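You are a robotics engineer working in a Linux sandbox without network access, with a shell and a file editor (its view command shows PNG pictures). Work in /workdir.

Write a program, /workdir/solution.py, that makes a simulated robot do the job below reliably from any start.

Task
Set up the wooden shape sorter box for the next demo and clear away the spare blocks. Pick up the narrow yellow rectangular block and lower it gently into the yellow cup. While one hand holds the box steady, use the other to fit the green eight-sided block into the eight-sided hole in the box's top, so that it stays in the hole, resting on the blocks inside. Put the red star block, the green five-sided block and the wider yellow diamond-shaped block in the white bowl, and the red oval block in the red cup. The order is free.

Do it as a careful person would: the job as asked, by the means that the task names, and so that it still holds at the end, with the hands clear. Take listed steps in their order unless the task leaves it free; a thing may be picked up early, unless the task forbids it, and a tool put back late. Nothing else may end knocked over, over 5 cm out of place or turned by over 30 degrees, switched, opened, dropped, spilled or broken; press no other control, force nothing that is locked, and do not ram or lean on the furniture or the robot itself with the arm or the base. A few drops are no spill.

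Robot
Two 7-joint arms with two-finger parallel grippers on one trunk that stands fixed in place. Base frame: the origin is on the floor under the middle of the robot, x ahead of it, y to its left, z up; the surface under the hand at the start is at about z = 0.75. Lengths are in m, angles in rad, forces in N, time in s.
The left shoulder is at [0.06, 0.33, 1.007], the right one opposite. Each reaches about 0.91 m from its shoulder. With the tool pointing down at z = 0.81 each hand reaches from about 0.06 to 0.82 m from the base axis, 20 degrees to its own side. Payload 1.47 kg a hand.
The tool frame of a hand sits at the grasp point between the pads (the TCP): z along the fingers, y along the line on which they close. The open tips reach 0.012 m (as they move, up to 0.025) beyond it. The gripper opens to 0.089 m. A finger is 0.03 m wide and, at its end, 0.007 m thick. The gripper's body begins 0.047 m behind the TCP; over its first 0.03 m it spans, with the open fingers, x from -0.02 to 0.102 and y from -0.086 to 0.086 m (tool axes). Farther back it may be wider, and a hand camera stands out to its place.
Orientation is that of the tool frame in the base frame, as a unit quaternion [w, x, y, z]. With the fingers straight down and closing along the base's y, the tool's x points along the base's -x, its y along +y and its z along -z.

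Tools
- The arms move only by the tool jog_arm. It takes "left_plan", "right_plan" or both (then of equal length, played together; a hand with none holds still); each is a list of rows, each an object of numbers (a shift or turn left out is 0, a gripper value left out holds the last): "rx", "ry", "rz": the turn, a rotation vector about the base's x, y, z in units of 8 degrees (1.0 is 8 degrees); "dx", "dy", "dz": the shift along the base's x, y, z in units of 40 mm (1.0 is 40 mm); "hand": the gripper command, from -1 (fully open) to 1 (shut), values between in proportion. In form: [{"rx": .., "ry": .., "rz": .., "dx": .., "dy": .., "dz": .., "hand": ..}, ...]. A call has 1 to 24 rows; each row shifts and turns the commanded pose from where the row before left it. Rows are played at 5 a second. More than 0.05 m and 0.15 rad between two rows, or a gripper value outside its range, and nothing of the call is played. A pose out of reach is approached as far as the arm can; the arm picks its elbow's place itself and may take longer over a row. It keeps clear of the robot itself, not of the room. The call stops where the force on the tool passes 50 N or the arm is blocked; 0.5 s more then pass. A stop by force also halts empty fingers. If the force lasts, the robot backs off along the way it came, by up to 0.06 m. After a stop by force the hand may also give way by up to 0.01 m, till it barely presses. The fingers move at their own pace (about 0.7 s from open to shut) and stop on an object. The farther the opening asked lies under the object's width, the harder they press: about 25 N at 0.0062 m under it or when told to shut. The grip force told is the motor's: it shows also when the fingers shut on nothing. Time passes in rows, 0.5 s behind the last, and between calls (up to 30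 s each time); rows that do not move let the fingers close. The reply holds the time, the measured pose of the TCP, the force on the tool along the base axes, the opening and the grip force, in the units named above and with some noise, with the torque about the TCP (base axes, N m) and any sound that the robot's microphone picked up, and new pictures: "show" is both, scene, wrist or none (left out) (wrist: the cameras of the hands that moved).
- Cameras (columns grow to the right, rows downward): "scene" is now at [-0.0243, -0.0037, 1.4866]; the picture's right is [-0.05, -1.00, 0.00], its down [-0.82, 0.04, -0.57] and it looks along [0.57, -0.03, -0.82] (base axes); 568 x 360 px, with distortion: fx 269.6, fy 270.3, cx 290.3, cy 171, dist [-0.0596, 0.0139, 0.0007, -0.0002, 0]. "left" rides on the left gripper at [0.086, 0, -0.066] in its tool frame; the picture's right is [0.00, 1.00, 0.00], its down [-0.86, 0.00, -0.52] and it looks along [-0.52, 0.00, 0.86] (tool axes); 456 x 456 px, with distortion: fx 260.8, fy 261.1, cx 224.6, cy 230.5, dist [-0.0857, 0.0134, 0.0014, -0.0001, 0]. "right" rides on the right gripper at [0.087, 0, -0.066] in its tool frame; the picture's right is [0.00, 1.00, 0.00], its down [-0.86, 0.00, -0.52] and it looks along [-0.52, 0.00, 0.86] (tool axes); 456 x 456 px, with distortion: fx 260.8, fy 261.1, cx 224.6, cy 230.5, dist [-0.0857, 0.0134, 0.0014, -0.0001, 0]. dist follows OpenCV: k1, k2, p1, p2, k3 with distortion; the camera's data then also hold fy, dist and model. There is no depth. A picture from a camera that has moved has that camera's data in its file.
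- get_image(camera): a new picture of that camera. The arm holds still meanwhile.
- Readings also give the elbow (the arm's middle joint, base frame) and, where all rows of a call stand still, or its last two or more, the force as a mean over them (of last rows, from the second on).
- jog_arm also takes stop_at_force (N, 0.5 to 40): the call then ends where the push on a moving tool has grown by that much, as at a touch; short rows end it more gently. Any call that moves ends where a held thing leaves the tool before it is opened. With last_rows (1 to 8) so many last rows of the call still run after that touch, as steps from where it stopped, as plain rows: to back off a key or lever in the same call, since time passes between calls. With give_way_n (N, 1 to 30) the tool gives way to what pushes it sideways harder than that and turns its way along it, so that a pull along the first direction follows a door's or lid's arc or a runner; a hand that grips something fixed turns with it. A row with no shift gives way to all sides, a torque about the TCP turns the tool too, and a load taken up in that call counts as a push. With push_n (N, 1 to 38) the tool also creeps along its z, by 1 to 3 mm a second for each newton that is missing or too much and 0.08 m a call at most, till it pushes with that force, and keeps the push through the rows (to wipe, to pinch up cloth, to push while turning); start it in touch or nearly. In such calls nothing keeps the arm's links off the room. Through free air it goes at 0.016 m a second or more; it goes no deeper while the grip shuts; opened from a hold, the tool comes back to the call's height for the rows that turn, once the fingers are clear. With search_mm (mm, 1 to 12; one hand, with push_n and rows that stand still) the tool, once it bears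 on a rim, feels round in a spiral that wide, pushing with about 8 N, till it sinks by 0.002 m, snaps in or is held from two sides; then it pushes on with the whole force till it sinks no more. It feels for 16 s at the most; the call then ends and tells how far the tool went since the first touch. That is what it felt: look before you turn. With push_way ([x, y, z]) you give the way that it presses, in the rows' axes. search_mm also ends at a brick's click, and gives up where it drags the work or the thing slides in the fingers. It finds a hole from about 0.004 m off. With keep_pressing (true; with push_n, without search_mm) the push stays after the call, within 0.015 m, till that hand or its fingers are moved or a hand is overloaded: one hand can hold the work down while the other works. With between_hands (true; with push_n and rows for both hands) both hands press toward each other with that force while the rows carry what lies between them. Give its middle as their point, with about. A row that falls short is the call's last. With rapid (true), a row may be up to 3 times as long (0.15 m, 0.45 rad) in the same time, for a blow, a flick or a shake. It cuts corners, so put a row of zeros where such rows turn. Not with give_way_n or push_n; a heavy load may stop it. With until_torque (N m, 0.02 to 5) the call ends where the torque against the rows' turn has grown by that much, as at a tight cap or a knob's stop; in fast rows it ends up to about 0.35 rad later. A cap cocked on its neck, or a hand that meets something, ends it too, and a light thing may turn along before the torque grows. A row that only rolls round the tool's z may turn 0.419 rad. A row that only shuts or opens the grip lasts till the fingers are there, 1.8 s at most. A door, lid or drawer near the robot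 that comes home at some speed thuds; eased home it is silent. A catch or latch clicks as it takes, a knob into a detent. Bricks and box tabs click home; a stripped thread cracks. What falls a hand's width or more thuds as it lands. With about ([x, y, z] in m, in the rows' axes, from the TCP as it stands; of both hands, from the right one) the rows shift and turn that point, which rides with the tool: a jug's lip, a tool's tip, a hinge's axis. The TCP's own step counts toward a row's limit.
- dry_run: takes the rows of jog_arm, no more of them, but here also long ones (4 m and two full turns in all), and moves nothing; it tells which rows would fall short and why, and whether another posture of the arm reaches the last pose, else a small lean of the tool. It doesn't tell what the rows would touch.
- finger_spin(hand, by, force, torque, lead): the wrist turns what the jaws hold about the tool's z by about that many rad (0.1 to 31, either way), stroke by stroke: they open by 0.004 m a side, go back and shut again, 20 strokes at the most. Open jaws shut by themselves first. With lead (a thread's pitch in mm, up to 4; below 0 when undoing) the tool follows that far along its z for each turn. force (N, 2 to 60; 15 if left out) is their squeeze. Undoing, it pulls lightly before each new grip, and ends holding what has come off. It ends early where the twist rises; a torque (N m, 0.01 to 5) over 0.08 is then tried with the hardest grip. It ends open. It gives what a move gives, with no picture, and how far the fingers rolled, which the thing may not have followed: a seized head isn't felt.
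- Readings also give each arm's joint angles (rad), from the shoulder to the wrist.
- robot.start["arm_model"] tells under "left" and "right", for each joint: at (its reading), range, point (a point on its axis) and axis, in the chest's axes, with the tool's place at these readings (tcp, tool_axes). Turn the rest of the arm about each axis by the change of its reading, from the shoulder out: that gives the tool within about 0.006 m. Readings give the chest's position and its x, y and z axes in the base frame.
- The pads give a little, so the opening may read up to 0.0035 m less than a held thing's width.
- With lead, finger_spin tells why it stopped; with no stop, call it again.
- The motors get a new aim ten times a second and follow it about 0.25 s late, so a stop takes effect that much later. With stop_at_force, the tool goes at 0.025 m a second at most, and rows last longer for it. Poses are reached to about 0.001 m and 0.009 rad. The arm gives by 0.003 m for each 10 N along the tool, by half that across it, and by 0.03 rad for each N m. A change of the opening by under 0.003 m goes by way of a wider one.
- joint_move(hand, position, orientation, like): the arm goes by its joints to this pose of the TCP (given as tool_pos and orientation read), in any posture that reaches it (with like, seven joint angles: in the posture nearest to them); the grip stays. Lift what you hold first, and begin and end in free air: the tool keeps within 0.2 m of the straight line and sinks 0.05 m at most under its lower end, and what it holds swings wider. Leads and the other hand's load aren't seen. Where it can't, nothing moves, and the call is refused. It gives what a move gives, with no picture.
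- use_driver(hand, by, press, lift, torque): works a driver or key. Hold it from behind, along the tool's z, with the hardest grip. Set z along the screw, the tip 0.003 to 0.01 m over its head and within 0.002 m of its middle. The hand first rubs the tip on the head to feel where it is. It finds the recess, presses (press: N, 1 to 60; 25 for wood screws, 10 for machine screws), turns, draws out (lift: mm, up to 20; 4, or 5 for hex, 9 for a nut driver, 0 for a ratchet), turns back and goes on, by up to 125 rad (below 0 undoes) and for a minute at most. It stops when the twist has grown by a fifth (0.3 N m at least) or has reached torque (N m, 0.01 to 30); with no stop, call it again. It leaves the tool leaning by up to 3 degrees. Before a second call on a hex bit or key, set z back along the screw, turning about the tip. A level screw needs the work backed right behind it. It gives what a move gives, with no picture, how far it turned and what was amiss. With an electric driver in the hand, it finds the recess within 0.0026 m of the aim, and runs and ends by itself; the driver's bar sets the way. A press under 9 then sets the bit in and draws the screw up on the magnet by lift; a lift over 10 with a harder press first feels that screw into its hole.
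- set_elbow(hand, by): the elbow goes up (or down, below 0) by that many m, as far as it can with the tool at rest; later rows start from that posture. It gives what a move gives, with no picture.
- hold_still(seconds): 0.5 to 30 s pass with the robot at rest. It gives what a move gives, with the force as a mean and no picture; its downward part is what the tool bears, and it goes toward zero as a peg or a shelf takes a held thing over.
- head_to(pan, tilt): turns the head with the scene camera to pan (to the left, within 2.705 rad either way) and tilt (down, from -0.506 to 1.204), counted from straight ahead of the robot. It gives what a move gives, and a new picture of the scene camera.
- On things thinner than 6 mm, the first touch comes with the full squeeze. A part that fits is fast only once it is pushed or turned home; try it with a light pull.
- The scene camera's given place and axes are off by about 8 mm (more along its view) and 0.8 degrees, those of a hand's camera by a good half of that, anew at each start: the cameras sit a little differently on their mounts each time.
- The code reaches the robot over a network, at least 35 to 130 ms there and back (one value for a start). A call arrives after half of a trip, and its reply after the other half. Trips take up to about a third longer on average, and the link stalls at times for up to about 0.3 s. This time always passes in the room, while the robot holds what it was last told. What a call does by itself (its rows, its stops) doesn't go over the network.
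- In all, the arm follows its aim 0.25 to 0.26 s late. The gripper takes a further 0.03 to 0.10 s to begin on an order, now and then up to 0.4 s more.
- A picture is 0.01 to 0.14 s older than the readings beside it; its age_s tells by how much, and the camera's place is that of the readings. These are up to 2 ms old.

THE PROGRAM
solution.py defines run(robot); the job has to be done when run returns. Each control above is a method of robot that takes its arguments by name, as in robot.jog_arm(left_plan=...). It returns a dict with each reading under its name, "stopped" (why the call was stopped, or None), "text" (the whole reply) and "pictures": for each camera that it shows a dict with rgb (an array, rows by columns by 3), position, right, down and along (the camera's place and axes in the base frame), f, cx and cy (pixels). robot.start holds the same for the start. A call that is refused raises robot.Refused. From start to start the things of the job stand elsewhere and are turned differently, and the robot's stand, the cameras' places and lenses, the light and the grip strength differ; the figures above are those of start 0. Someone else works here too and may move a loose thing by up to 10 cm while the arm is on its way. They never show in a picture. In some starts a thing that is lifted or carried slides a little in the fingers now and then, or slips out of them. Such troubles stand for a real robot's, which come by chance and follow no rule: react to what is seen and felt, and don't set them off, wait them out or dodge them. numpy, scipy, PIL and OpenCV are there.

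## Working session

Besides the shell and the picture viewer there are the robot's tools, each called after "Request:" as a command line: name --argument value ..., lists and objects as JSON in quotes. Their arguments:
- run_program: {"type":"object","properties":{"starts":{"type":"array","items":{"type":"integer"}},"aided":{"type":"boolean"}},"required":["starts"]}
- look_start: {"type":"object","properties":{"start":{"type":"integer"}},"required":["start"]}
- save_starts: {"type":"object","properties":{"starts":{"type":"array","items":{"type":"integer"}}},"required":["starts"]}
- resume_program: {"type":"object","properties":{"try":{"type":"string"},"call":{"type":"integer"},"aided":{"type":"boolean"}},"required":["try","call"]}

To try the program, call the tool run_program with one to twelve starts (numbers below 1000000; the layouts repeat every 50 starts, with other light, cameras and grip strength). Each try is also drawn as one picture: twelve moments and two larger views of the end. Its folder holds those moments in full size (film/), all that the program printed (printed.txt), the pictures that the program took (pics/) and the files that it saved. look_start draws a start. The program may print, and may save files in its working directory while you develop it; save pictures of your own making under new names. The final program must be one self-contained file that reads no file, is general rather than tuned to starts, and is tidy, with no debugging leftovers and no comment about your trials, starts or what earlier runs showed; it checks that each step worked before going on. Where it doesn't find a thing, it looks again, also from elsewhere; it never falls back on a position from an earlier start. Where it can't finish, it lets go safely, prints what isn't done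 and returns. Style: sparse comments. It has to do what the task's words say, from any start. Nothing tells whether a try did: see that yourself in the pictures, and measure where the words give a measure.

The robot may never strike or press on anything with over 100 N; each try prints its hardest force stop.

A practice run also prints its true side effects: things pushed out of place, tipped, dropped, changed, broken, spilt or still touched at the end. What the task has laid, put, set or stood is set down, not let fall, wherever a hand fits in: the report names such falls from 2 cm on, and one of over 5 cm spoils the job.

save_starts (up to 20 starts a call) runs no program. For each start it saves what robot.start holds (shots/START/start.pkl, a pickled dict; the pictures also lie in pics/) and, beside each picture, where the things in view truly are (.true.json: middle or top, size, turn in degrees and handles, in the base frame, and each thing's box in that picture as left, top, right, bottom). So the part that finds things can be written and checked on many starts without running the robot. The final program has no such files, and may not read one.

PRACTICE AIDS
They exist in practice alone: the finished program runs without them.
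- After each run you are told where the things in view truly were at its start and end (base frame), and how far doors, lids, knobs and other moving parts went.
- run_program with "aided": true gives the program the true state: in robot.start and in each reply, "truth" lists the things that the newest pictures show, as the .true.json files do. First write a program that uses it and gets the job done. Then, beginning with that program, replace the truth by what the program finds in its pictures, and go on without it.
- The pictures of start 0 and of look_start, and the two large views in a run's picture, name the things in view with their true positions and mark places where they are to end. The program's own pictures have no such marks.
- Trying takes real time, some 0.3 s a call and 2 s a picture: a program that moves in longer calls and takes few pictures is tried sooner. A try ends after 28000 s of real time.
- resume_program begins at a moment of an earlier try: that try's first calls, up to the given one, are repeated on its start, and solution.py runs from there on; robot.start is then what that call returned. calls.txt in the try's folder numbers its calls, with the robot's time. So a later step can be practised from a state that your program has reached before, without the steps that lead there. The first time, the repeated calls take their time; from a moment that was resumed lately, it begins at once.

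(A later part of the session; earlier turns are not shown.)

Request:
run_program --starts '[2000,2001,2003,2004,2005,2006,2007,2009,2012,2013,2015,2016]' --aided false

```text
start 2000: the program ran to its end; ended at 372 s after 192 calls; force stops 0; side effects: none; picture: runs/031_start2000/film.png
truly, at the start (base frame, m): rectangle block middle [0.572, 0.198, 0.913], turned 89.0 degrees; cup yellow top [0.754, 0.095, 0.754], turned 77.0 degrees; shape sorter box middle [0.548, 0.154, 0.821], turned 105.0 degrees; octagon block middle [0.419, 0.263, 0.77], turned -121.0 degrees; octagon hole top [0.586, 0.135, 0.886], turned 105.0 degrees; star block middle [0.352, 0.132, 0.77], turned -105.0 degrees; bowl top [0.453, -0.363, 0.757], turned 168.0 degrees; pentagon block middle [0.363, -0.008, 0.77], turned -133.0 degrees; diamond block middle [0.402, -0.103, 0.77], turned -57.0 degrees; oval block middle [0.576, -0.105, 0.77], turned -137.0 degrees; clover block middle [0.593, 0.139, 0.839], turned -165.0 degrees; sliding lid middle [0.563, 0.095, 0.829], slid to -0.0 (shut 0.0, open 0.12); triangle block middle [0.498, 0.177, 0.779], turned 139.0 degrees; hexagon block middle [0.593, 0.139, 0.805], turned 105.0 degrees; trapezoid block middle [0.517, 0.107, 0.779], turned -75.0 degrees; parallelogram block middle [0.582, 0.193, 0.779], turned 109.0 degrees
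truly, at the end (base frame, m): rectangle block middle [0.754, 0.095, 0.774], turned 75.0 degrees; cup yellow top [0.754, 0.095, 0.754], turned 77.0 degrees; shape sorter box middle [0.548, 0.154, 0.821], turned 105.0 degrees; octagon block middle [0.585, 0.135, 0.876], turned -165.0 degrees; octagon hole top [0.586, 0.135, 0.886], turned 105.0 degrees; star block middle [0.44, -0.342, 0.781], turned 94.0 degrees; bowl top [0.445, -0.362, 0.757], turned 163.0 degrees; pentagon block middle [0.418, -0.371, 0.785], turned -180.0 degrees; diamond block middle [0.457, -0.373, 0.779], turned -146.0 degrees; oval block middle [0.695, -0.061, 0.774], turned -61.0 degrees; cup red top [0.695, -0.062, 0.754], turned 97.0 degrees; round peg middle [0.485, -0.509, 0.784], turned -90.0 degrees; square peg middle [0.485, -0.559, 0.784], turned -90.0 degrees; bowl middle [0.445, -0.362, 0.778], turned 163.0 degrees; sorting tray middle [0.45, -0.569, 0.762], turned -90.0 degrees; hexagonal peg middle [0.485, -0.609, 0.784], turned -90.0 degrees
truly, parts that move: sliding lid slides from 0 (shut) to 120 (open) mm: -0 at the start, -0 to -0 on the way, -0 at the end

start 2001: the program ran to its end; ended at 373 s after 186 calls; force stops 0; side effects: none; picture: runs/031_start2001/film.png
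truly, at the start (base frame, m): rectangle block middle [0.572, 0.067, 0.913], turned 58.0 degrees; cup yellow top [0.684, -0.046, 0.754], turned -122.0 degrees; shape sorter box middle [0.528, 0.042, 0.821], turned 73.0 degrees; octagon block middle [0.348, 0.236, 0.77], turned 126.0 degrees; octagon hole top [0.55, 0.006, 0.886], turned 73.0 degrees; star block middle [0.35, 0.112, 0.77], turned 116.0 degrees; bowl top [0.397, -0.397, 0.757], turned 92.0 degrees; pentagon block middle [0.561, -0.344, 0.77], turned 81.0 degrees; diamond block middle [0.527, -0.169, 0.77], turned 162.0 degrees; oval block middle [0.686, 0.059, 0.77], turned -24.0 degrees; cup red top [0.439, -0.123, 0.754], turned -102.0 degrees; sliding lid middle [0.51, -0.016, 0.829], slid to -0.0 (shut 0.0, open 0.12); clover block middle [0.559, 0.005, 0.839], turned 163.0 degrees; nesting cup middle [0.439, -0.123, 0.781], turned -102.0 degrees; triangle block middle [0.498, 0.088, 0.779], turned 107.0 degrees; trapezoid block middle [0.477, 0.018, 0.779], turned -107.0 degrees
truly, at the end (base frame, m): rectangle block middle [0.685, -0.045, 0.774], turned 120.0 degrees; cup yellow top [0.684, -0.046, 0.754], turned -122.0 degrees; shape sorter box middle [0.528, 0.042, 0.821], turned 74.0 degrees; octagon block middle [0.55, 0.007, 0.876], turned 28.0 degrees; octagon hole top [0.55, 0.006, 0.886], turned 74.0 degrees; star block middle [0.397, -0.423, 0.783], turned 175.0 degrees; bowl top [0.392, -0.4, 0.757], turned 94.0 degrees; pentagon block middle [0.363, -0.4, 0.785], turned 71.0 degrees; diamond block middle [0.399, -0.386, 0.777], turned 176.0 degrees; oval block middle [0.437, -0.121, 0.774], turned -150.0 degrees; cup red top [0.439, -0.123, 0.754], turned -102.0 degrees;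 round peg middle [0.418, -0.54, 0.784], turned -90.0 degrees; square peg middle [0.418, -0.59, 0.784], turned -90.0 degrees; bowl middle [0.392, -0.4, 0.778], turned 94.0 degrees; hexagonal peg middle [0.418, -0.64, 0.784], turned -90.0 degrees; sorting tray middle [0.383, -0.6, 0.762], turned -90.0 degrees
truly, parts that move: sliding lid slides from 0 (shut) to 120 (open) mm: -0 at the start, -0 to -0 on the way, -0 at the end

start 2003: the program ran to its end; ended at 367 s after 183 calls; force stops 0; side effects: none; picture: runs/031_start2003/film.png
truly, at the start (base frame, m): rectangle block middle [0.676, 0.159, 0.913], turned 121.0 degrees; cup yellow top [0.697, -0.287, 0.754], turned -140.0 degrees; shape sorter box middle [0.679, 0.108, 0.821], turned 137.0 degrees; octagon block middle [0.294, 0.121, 0.77], turned 88.0 degrees; octagon hole top [0.721, 0.112, 0.886], turned 137.0 degrees; star block middle [0.646, -0.184, 0.77], turned 91.0 degrees; bowl top [0.457, -0.383, 0.757], turned 48.0 degrees; pentagon block middle [0.385, -0.141, 0.77], turned -80.0 degrees; diamond block middle [0.328, -0.226, 0.77], turned -149.0 degrees; oval block middle [0.524, -0.059, 0.77], turned 79.0 degrees; cup red top [0.625, -0.425, 0.754], turned -162.0 degrees; bowl middle [0.457, -0.383, 0.778], turned 48.0 degrees
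truly, at the end (base frame, m): rectangle block middle [0.699, -0.286, 0.774], turned 45.0 degrees; cup yellow top [0.699, -0.286, 0.754], turned -138.0 degrees; shape sorter box middle [0.679, 0.108, 0.821], turned 137.0 degrees; octagon block middle [0.72, 0.112, 0.876], turned -133.0 degrees; octagon hole top [0.721, 0.112, 0.886], turned 137.0 degrees; star block middle [0.433, -0.361, 0.782], turned 44.0 degrees; bowl top [0.445, -0.38, 0.757], turned 45.0 degrees; pentagon block middle [0.423, -0.397, 0.786], turned -60.0 degrees; diamond block middle [0.46, -0.389, 0.779], turned -103.0 degrees; oval block middle [0.624, -0.424, 0.774], turned 59.0 degrees; round peg middle [0.479, -0.59, 0.784], turned -90.0 degrees; bowl middle [0.445, -0.38, 0.778], turned 45.0 degrees; square peg middle [0.479, -0.64, 0.784], turned -90.0 degrees; sorting tray middle [0.444, -0.65, 0.762], turned -90.0 degrees; hexagonal peg middle [0.479, -0.69, 0.784], turned -90.0 degrees
truly, parts that move: sliding lid slides from 0 (shut) to 120 (open) mm: -0 at the start, -0 to -0 on the way, -0 at the end; controller turret turns from 0 (shut) to -50 (open) degrees: 0 at the start, 0 to 0 on the way, 0 at the end

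start 2004: the program ran to its end; ended at 368 s after 182 calls; force stops 0; side effects: none; picture: runs/031_start2004/film.png
truly, at the start (base frame, m): rectangle block middle [0.502, 0.18, 0.913], turned 162.0 degrees; cup yellow top [0.68, -0.013, 0.754], turned 40.0 degrees; shape sorter box middle [0.537, 0.144, 0.821], turned 177.0 degrees; octagon block middle [0.656, 0.242, 0.77], turned 8.0 degrees; octagon hole top [0.566, 0.174, 0.886], turned 177.0 degrees; star block middle [0.415, 0.119, 0.77], turned 121.0 degrees; bowl top [0.481, -0.334, 0.757], turned -170.0 degrees; pentagon block middle [0.563, -0.135, 0.77], turned 101.0 degrees; diamond block middle [0.327, 0.031, 0.77], turned 83.0 degrees; oval block middle [0.427, -0.115, 0.77], turned 126.0 degrees; cup red top [0.626, -0.264, 0.754], turned 1.0 degrees; clover block middle [0.565, 0.183, 0.839], turned -93.0 degrees; sliding lid middle [0.598, 0.141, 0.829], slid to -0.0 (shut 0.0, open 0.12); triangle block middle [0.499, 0.103, 0.779], turned -149.0 degrees; hexagon block middle [0.565, 0.183, 0.805], turned 177.0 degrees
truly, at the end (base frame, m): rectangle block middle [0.681, -0.014, 0.774], turned 105.0 degrees; cup yellow top [0.68, -0.014, 0.754], turned 41.0 degrees; shape sorter box middle [0.537, 0.144, 0.821], turned 177.0 degrees; octagon block middle [0.566, 0.173, 0.876], turned 42.0 degrees; octagon hole top [0.566, 0.174, 0.886], turned 177.0 degrees; star block middle [0.477, -0.313, 0.781], turned 80.0 degrees; bowl top [0.486, -0.329, 0.757], turned -171.0 degrees; pentagon block middle [0.511, -0.319, 0.786], turned 113.0 degrees; diamond block middle [0.485, -0.345, 0.778], turned 24.0 degrees; oval block middle [0.627, -0.264, 0.774], turned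 90.0 degrees; cup red top [0.626, -0.264, 0.754], turned 1.0 degrees; round peg middle [0.489, -0.49, 0.784], turned -90.0 degrees; square peg middle [0.489, -0.54, 0.784], turned -90.0 degrees; sorting tray middle [0.454, -0.55, 0.762], turned -90.0 degrees; hexagonal peg middle [0.489, -0.59, 0.784], turned -90.0 degrees; bowl middle [0.486, -0.329, 0.778], turned -171.0 degrees
truly, parts that move: sliding lid slides from 0 (shut) to 120 (open) mm: -0 at the start, -0 to -0 on the way, -0 at the end

start 2005: the program ran to its end; ended at 391 s after 192 calls; force stops 0; side effects: none; picture: runs/031_start2005/film.png
truly, at the start (base frame, m): rectangle block middle [0.487, 0.231, 0.913], turned 177.0 degrees; cup yellow top [0.695, 0.039, 0.754], turned 64.0 degrees; shape sorter box middle [0.531, 0.205, 0.821], turned -167.0 degrees; octagon block middle [0.403, 0.139, 0.77], turned 90.0 degrees; octagon hole top [0.551, 0.242, 0.886], turned -167.0 degrees; star block middle [0.421, -0.049, 0.77], turned 147.0 degrees; bowl top [0.395, -0.338, 0.757], turned 172.0 degrees; pentagon block middle [0.442, -0.128, 0.77], turned -68.0 degrees; diamond block middle [0.507, -0.02, 0.77], turned 170.0 degrees; oval block middle [0.444, -0.211, 0.77], turned -155.0 degrees; clover block middle [0.548, 0.25, 0.839], turned -77.0 degrees; sliding lid middle [0.591, 0.218, 0.829], slid to -0.0 (shut 0.0, open 0.12); bowl middle [0.395, -0.338, 0.778], turned 172.0 degrees; trapezoid block middle [0.577, 0.172, 0.779], turned 13.0 degrees
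truly, at the end (base frame, m): rectangle block middle [0.696, 0.039, 0.774], turned -120.0 degrees; cup yellow top [0.695, 0.039, 0.754], turned 64.0 degrees; shape sorter box middle [0.531, 0.205, 0.821], turned -167.0 degrees; octagon block middle [0.551, 0.241, 0.876], turned -77.0 degrees; octagon hole top [0.551, 0.242, 0.886], turned -167.0 degrees; star block middle [0.371, -0.356, 0.782], turned -19.0 degrees; bowl top [0.381, -0.341, 0.757], turned 167.0 degrees; pentagon block middle [0.359, -0.321, 0.788], turned -136.0 degrees; diamond block middle [0.395, -0.333, 0.777], turned 146.0 degrees; oval block middle [0.733, -0.22, 0.774], turned -75.0 degrees; cup red top [0.733, -0.221, 0.754], turned 159.0 degrees; round peg middle [0.439, -0.54, 0.784], turned -90.0 degrees; square peg middle [0.439, -0.59, 0.784], turned -90.0 degrees; bowl middle [0.381, -0.341, 0.778], turned 167.0 degrees; sorting tray middle [0.404, -0.6, 0.762], turned -90.0 degrees; hexagonal peg middle [0.439, -0.64, 0.784], turned -90.0 degrees
truly, parts that move: sliding lid slides from 0 (shut) to 120 (open) mm: -0 at the start, -0 to -0 on the way, -0 at the end

start 2006: the program ran to its end; ended at 358 s after 187 calls; force stops 0; side effects: none; picture: runs/031_start2006/film.png
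truly, at the start (base frame, m): rectangle block middle [0.614, 0.144, 0.913], turned 85.0 degrees; cup yellow top [0.755, -0.082, 0.754], turned -45.0 degrees; shape sorter box middle [0.587, 0.101, 0.821], turned 101.0 degrees; octagon block middle [0.489, 0.27, 0.77], turned 93.0 degrees; octagon hole top [0.623, 0.08, 0.886], turned 101.0 degrees; star block middle [0.36, 0.186, 0.77], turned -109.0 degrees; bowl top [0.386, -0.369, 0.757], turned -125.0 degrees; pentagon block middle [0.45, -0.113, 0.77], turned -23.0 degrees; diamond block middle [0.582, -0.115, 0.77], turned -10.0 degrees; oval block middle [0.397, -0.041, 0.77], turned -138.0 degrees; cup red top [0.601, -0.385, 0.754], turned 98.0 degrees; sliding lid middle [0.598, 0.041, 0.829], slid to -0.0 (shut 0.0, open 0.12); triangle block middle [0.539, 0.128, 0.779], turned 135.0 degrees; clover block middle [0.631, 0.083, 0.839], turned -169.0 degrees; trapezoid block middle [0.553, 0.056, 0.779], turned -79.0 degrees; bowl middle [0.386, -0.369, 0.778], turned -125.0 degrees
truly, at the end (base frame, m): rectangle block middle [0.758, -0.082, 0.774], turned 104.0 degrees; cup yellow top [0.755, -0.082, 0.754], turned -45.0 degrees; shape sorter box middle [0.587, 0.101, 0.821], turned 101.0 degrees; octagon block middle [0.622, 0.08, 0.876], turned 101.0 degrees; octagon hole top [0.623, 0.08, 0.886], turned 101.0 degrees; star block middle [0.364, -0.382, 0.781], turned 54.0 degrees; bowl top [0.377, -0.367, 0.757], turned -132.0 degrees; pentagon block middle [0.354, -0.346, 0.789], turned -60.0 degrees; diamond block middle [0.391, -0.357, 0.777], turned -28.0 degrees; oval block middle [0.604, -0.385, 0.774], turned -136.0 degrees; round peg middle [0.422, -0.54, 0.784], turned -90.0 degrees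; square peg middle [0.422, -0.59, 0.784], turned -90.0 degrees; bowl middle [0.377, -0.367, 0.778], turned -132.0 degrees; hexagonal peg middle [0.422, -0.64, 0.784], turned -90.0 degrees; sorting tray middle [0.387, -0.6, 0.762], turned -90.0 degrees
truly, parts that move: sliding lid slides from 0 (shut) to 120 (open) mm: -0 at the start, -0 to -0 on the way, -0 at the end

start 2007: the program ran to its end; ended at 388 s after 188 calls; force stops 0; side effects: none; picture: runs/031_start2007/film.png
truly, at the start (base frame, m): rectangle block middle [0.541, 0.154, 0.913], turned -14.0 degrees; shape sorter box middle [0.503, 0.188, 0.821], turned 2.0 degrees; octagon block middle [0.378, 0.24, 0.77], turned 14.0 degrees; octagon hole top [0.476, 0.156, 0.886], turned 2.0 degrees; star block middle [0.39, 0.06, 0.77], turned 84.0 degrees; bowl top [0.414, -0.398, 0.757], turned 12.0 degrees; pentagon block middle [0.464, -0.043, 0.77], turned 87.0 degrees; diamond block middle [0.396, -0.014, 0.77], turned -169.0 degrees; oval block middle [0.664, 0.073, 0.77], turned -62.0 degrees; cup red top [0.612, -0.241, 0.754], turned 3.0 degrees; clover block middle [0.478, 0.147, 0.839], turned 92.0 degrees; sliding lid middle [0.442, 0.186, 0.829], slid to -0.0 (shut 0.0, open 0.12); hexagon block middle [0.478, 0.147, 0.805], turned 2.0 degrees
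truly, at the end (base frame, m): rectangle block middle [0.617, -0.061, 0.774], turned 60.0 degrees; cup yellow top [0.615, -0.061, 0.754], turned -11.0 degrees; shape sorter box middle [0.503, 0.188, 0.821], turned 2.0 degrees; octagon block middle [0.477, 0.156, 0.876], turned -178.0 degrees; octagon hole top [0.476, 0.155, 0.886], turned 2.0 degrees; star block middle [0.402, -0.427, 0.782], turned 163.0 degrees; bowl top [0.403, -0.406, 0.757], turned 11.0 degrees; pentagon block middle [0.373, -0.403, 0.787], turned 46.0 degrees; diamond block middle [0.409, -0.391, 0.778], turned 173.0 degrees; oval block middle [0.614, -0.24, 0.774], turned -61.0 degrees; cup red top [0.612, -0.241, 0.754], turned 3.0 degrees; round peg middle [0.441, -0.54, 0.784], turned -90.0 degrees; bowl middle [0.403, -0.406, 0.778], turned 11.0 degrees; square peg middle [0.441, -0.59, 0.784], turned -90.0 degrees; sorting tray middle [0.406, -0.6, 0.762], turned -90.0 degrees; hexagonal peg middle [0.441, -0.64, 0.784], turned -90.0 degrees
truly, parts that move: sliding lid slides from 0 (shut) to 120 (open) mm: -0 at the start, -0 to -0 on the way, -0 at the end

start 2009: the program ran to its end; ended at 367 s after 181 calls; force stops 0; side effects: none; picture: runs/031_start2009/film.png
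truly, at the start (base frame, m): rectangle block middle [0.596, 0.117, 0.913], turned 160.0 degrees; cup yellow top [0.738, -0.074, 0.754], turned -166.0 degrees; shape sorter box middle [0.63, 0.08, 0.821], turned 176.0 degrees; octagon block middle [0.429, 0.145, 0.77], turned -1.0 degrees; octagon hole top [0.66, 0.11, 0.886], turned 176.0 degrees; star block middle [0.467, -0.28, 0.77], turned -104.0 degrees; bowl top [0.776, -0.312, 0.757], turned -167.0 degrees; pentagon block middle [0.511, -0.113, 0.77], turned 121.0 degrees; diamond block middle [0.439, -0.36, 0.77], turned 54.0 degrees; oval block middle [0.659, -0.072, 0.77], turned 9.0 degrees; cup red top [0.803, -0.169, 0.754], turned -89.0 degrees; clover block middle [0.659, 0.118, 0.839], turned -94.0 degrees; triangle block middle [0.592, 0.04, 0.779], turned -150.0 degrees
truly, at the end (base frame, m): rectangle block middle [0.739, -0.075, 0.774], turned 89.0 degrees; cup yellow top [0.738, -0.074, 0.754], turned -167.0 degrees; shape sorter box middle [0.63, 0.08, 0.821], turned 176.0 degrees; octagon block middle [0.659, 0.109, 0.876], turned 86.0 degrees; octagon hole top [0.66, 0.11, 0.886], turned 176.0 degrees; star block middle [0.799, -0.315, 0.783], turned -38.0 degrees; bowl top [0.775, -0.315, 0.757], turned -168.0 degrees; pentagon block middle [0.761, -0.342, 0.786], turned -115.0 degrees; diamond block middle [0.761, -0.307, 0.778], turned 32.0 degrees; oval block middle [0.803, -0.169, 0.774], turned 104.0 degrees; cup red top [0.803, -0.169, 0.754], turned -89.0 degrees; round peg middle [0.597, -0.54, 0.784], turned -90.0 degrees
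truly, parts that move: sliding lid slides from 0 (shut) to 120 (open) mm: -0 at the start, -0 to -0 on the way, -0 at the end

start 2012: the program ran to its end; ended at 367 s after 189 calls; force stops 0; side effects: none; picture: runs/031_start2012/film.png
truly, at the start (base frame, m): rectangle block middle [0.587, 0.161, 0.913], turned -7.0 degrees; cup yellow top [0.709, 0.115, 0.754], turned -65.0 degrees; shape sorter box middle [0.545, 0.19, 0.821], turned 9.0 degrees; octagon block middle [0.344, 0.137, 0.77], turned -94.0 degrees; octagon hole top [0.523, 0.154, 0.886], turned 9.0 degrees; star block middle [0.432, -0.107, 0.77], turned -23.0 degrees; bowl top [0.497, -0.379, 0.757], turned 32.0 degrees; pentagon block middle [0.505, 0.009, 0.77], turned 72.0 degrees; diamond block middle [0.513, -0.153, 0.77], turned -44.0 degrees; oval block middle [0.4, -0.226, 0.77], turned 134.0 degrees
truly, at the end (base frame, m): rectangle block middle [0.709, 0.115, 0.774], turned 75.0 degrees; cup yellow top [0.709, 0.115, 0.754], turned -65.0 degrees; shape sorter box middle [0.545, 0.19, 0.821], turned 9.0 degrees; octagon block middle [0.523, 0.154, 0.876], turned -126.0 degrees; octagon hole top [0.523, 0.154, 0.886], turned 9.0 degrees; star block middle [0.484, -0.398, 0.782], turned -137.0 degrees; bowl top [0.485, -0.378, 0.757], turned 27.0 degrees; pentagon block middle [0.459, -0.366, 0.784], turned 64.0 degrees; diamond block middle [0.5, -0.367, 0.779], turned -29.0 degrees; oval block middle [0.652, -0.135, 0.774], turned 105.0 degrees; cup red top [0.652, -0.135, 0.754], turned 14.0 degrees; round peg middle [0.456, -0.54, 0.784], turned -90.0 degrees; square peg middle [0.456, -0.59, 0.784], turned -90.0 degrees; sorting tray middle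 [0.421, -0.6, 0.762], turned -90.0 degrees; hexagonal peg middle [0.456, -0.64, 0.784], turned -90.0 degrees; bowl middle [0.485, -0.378, 0.778], turned 27.0 degrees
truly, parts that move: sliding lid slides from 0 (shut) to 120 (open) mm: -0 at the start, -0 to -0 on the way, -0 at the end

start 2013: the program ran to its end; ended at 373 s after 186 calls; force stops 0; side effects: none; picture: runs/031_start2013/film.png
truly, at the start (base frame, m): rectangle block middle [0.507, 0.108, 0.913], turned 131.0 degrees; cup yellow top [0.739, -0.254, 0.754], turned -109.0 degrees; shape sorter box middle [0.519, 0.059, 0.821], turned 147.0 degrees; octagon block middle [0.497, 0.237, 0.77], turned -40.0 degrees; octagon hole top [0.559, 0.07, 0.886], turned 147.0 degrees; star block middle [0.336, -0.322, 0.77], turned 172.0 degrees; bowl top [0.568, -0.403, 0.757], turned 3.0 degrees; pentagon block middle [0.503, -0.131, 0.77], turned 155.0 degrees; diamond block middle [0.446, -0.315, 0.77], turned 84.0 degrees; oval block middle [0.343, -0.006, 0.77], turned -56.0 degrees; clover block middle [0.563, 0.078, 0.839], turned -123.0 degrees; triangle block middle [0.466, 0.043, 0.779], turned -179.0 degrees; bowl middle [0.568, -0.403, 0.778], turned 3.0 degrees; sliding lid middle [0.57, 0.025, 0.829], slid to -0.0 (shut 0.0, open 0.12); nesting cup middle [0.599, -0.233, 0.781], turned 7.0 degrees; hexagon block middle [0.563, 0.078, 0.805], turned 147.0 degrees
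truly, at the end (base frame, m): rectangle block middle [0.74, -0.253, 0.774], turned 90.0 degrees; cup yellow top [0.739, -0.254, 0.754], turned -109.0 degrees; shape sorter box middle [0.519, 0.059, 0.821], turned 147.0 degrees; octagon block middle [0.559, 0.07, 0.876], turned -33.0 degrees; octagon hole top [0.56, 0.07, 0.886], turned 147.0 degrees; star block middle [0.572, -0.424, 0.781], turned 119.0 degrees; bowl top [0.577, -0.403, 0.757], turned 4.0 degrees; pentagon block middle [0.605, -0.409, 0.783], turned 153.0 degrees; diamond block middle [0.569, -0.389, 0.777], turned 0.0 degrees; oval block middle [0.6, -0.236, 0.774], turned 44.0 degrees; cup red top [0.599, -0.233, 0.754], turned 7.0 degrees; round peg middle [0.423, -0.59, 0.784], turned -90.0 degrees; square peg middle [0.423, -0.64, 0.784], turned -90.0 degrees; sorting tray middle [0.388, -0.65, 0.762], turned -90.0 degrees; hexagonal peg middle [0.423, -0.69, 0.784], turned -90.0 degrees
truly, parts that move: sliding lid slides from 0 (shut) to 120 (open) mm: -0 at the start, -0 to -0 on the way, -0 at the end

start 2015: the program ran to its end; ended at 371 s after 185 calls; force stops 0; side effects: none; picture: runs/031_start2015/film.png
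truly, at the start (base frame, m): rectangle block middle [0.672, 0.188, 0.913], turned 33.0 degrees; cup yellow top [0.666, -0.114, 0.754], turned 158.0 degrees; shape sorter box middle [0.621, 0.183, 0.821], turned 49.0 degrees; octagon block middle [0.475, 0.158, 0.77], turned 61.0 degrees; octagon hole top [0.627, 0.141, 0.886], turned 49.0 degrees; star block middle [0.419, -0.139, 0.77], turned -22.0 degrees; bowl top [0.432, -0.384, 0.757], turned -155.0 degrees; pentagon block middle [0.503, -0.13, 0.77], turned 83.0 degrees; diamond block middle [0.363, -0.072, 0.77], turned -98.0 degrees; oval block middle [0.572, -0.086, 0.77], turned -174.0 degrees; network plug middle [0.672, 0.497, 0.776], turned -100.0 degrees; round power plug middle [0.668, 0.521, 0.771], turned -100.0 degrees
truly, at the end (base frame, m): rectangle block middle [0.665, -0.114, 0.774], turned 60.0 degrees; cup yellow top [0.666, -0.115, 0.754], turned 158.0 degrees; shape sorter box middle [0.621, 0.183, 0.821], turned 49.0 degrees; octagon block middle [0.627, 0.142, 0.876], turned -176.0 degrees; octagon hole top [0.627, 0.141, 0.886], turned 49.0 degrees; star block middle [0.407, -0.376, 0.782], turned -78.0 degrees; bowl top [0.425, -0.379, 0.757], turned -155.0 degrees; pentagon block middle [0.426, -0.351, 0.784], turned 108.0 degrees; diamond block middle [0.438, -0.388, 0.777], turned -105.0 degrees; oval block middle [0.69, -0.332, 0.774], turned 88.0 degrees; cup red top [0.691, -0.333, 0.754], turned 164.0 degrees; bowl middle [0.425, -0.379, 0.778], turned -155.0 degrees; round peg middle [0.529, -0.54, 0.784], turned -90.0 degrees; square peg middle [0.529, -0.59, 0.784], turned -90.0 degrees; sorting tray middle [0.494, -0.6, 0.762], turned -90.0 degrees; hexagonal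 peg middle [0.529, -0.64, 0.784], turned -90.0 degrees
truly, parts that move: sliding lid slides from 0 (shut) to 120 (open) mm: -0 at the start, -0 to -0 on the way, -0 at the end

start 2016: the program ran to its end; ended at 433 s after 214 calls; force stops 0; side effects: none; picture: runs/031_start2016/film.png
truly, at the start (base frame, m): rectangle block middle [0.532, 0.159, 0.913], turned 3.0 degrees; cup yellow top [0.728, 0.028, 0.754], turned -57.0 degrees; shape sorter box middle [0.486, 0.18, 0.821], turned 19.0 degrees; octagon block middle [0.347, 0.287, 0.77], turned -127.0 degrees; octagon hole top [0.47, 0.141, 0.886], turned 19.0 degrees; star block middle [0.534, 0.018, 0.77], turned -82.0 degrees; bowl top [0.406, -0.358, 0.757], turned 69.0 degrees; pentagon block middle [0.535, -0.071, 0.77], turned -105.0 degrees; diamond block middle [0.419, -0.116, 0.77], turned 53.0 degrees; oval block middle [0.391, 0.027, 0.77], turned 150.0 degrees; cup red top [0.707, -0.188, 0.754], turned 132.0 degrees; sliding lid middle [0.428, 0.16, 0.829], slid to -0.0 (shut 0.0, open 0.12); clover block middle [0.475, 0.133, 0.839], turned 109.0 degrees; trapezoid block middle [0.437, 0.207, 0.779], turned -161.0 degrees; square block middle [0.474, 0.133, 0.774], turned 19.0 degrees; parallelogram block middle [0.528, 0.149, 0.779], turned 23.0 degrees
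truly, at the end (base frame, m): rectangle block middle [0.731, 0.027, 0.774], turned 75.0 degrees; cup yellow top [0.728, 0.028, 0.754], turned -56.0 degrees; shape sorter box middle [0.486, 0.18, 0.821], turned 19.0 degrees; octagon block middle [0.471, 0.142, 0.876], turned 64.0 degrees; octagon hole top [0.47, 0.141, 0.886], turned 19.0 degrees; star block middle [0.391, -0.34, 0.782], turned -42.0 degrees; bowl top [0.41, -0.349, 0.757], turned 70.0 degrees; pentagon block middle [0.426, -0.326, 0.786], turned -152.0 degrees; diamond block middle [0.424, -0.36, 0.779], turned 25.0 degrees; oval block middle [0.708, -0.187, 0.774], turned -76.0 degrees; round peg middle [0.435, -0.54, 0.784], turned -90.0 degrees; square peg middle [0.435, -0.59, 0.784], turned -90.0 degrees; sorting tray middle [0.4, -0.6, 0.762], turned -90.0 degrees; hexagonal peg middle [0.435, -0.64, 0.784], turned -90.0 degrees; bowl middle [0.41, -0.349, 0.778], turned 70.0 degrees
truly, parts that move: sliding lid slides from 0 (shut) to 120 (open) mm: -0 at the start, -0 to -0 on the way, -0 at the end
```

```bash
cd /workdir && cmp solution.py dev/final_031.py && echo same && wc -l solution.py && ls runs | tail -15
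```

```text
same
1595 solution.py
030_start1011
030_start1044
030_start1047
031_start2000
031_start2001
031_start2003
031_start2004
031_start2005
031_start2006
031_start2007
031_start2009
031_start2012
031_start2013
031_start2015
031_start2016
```

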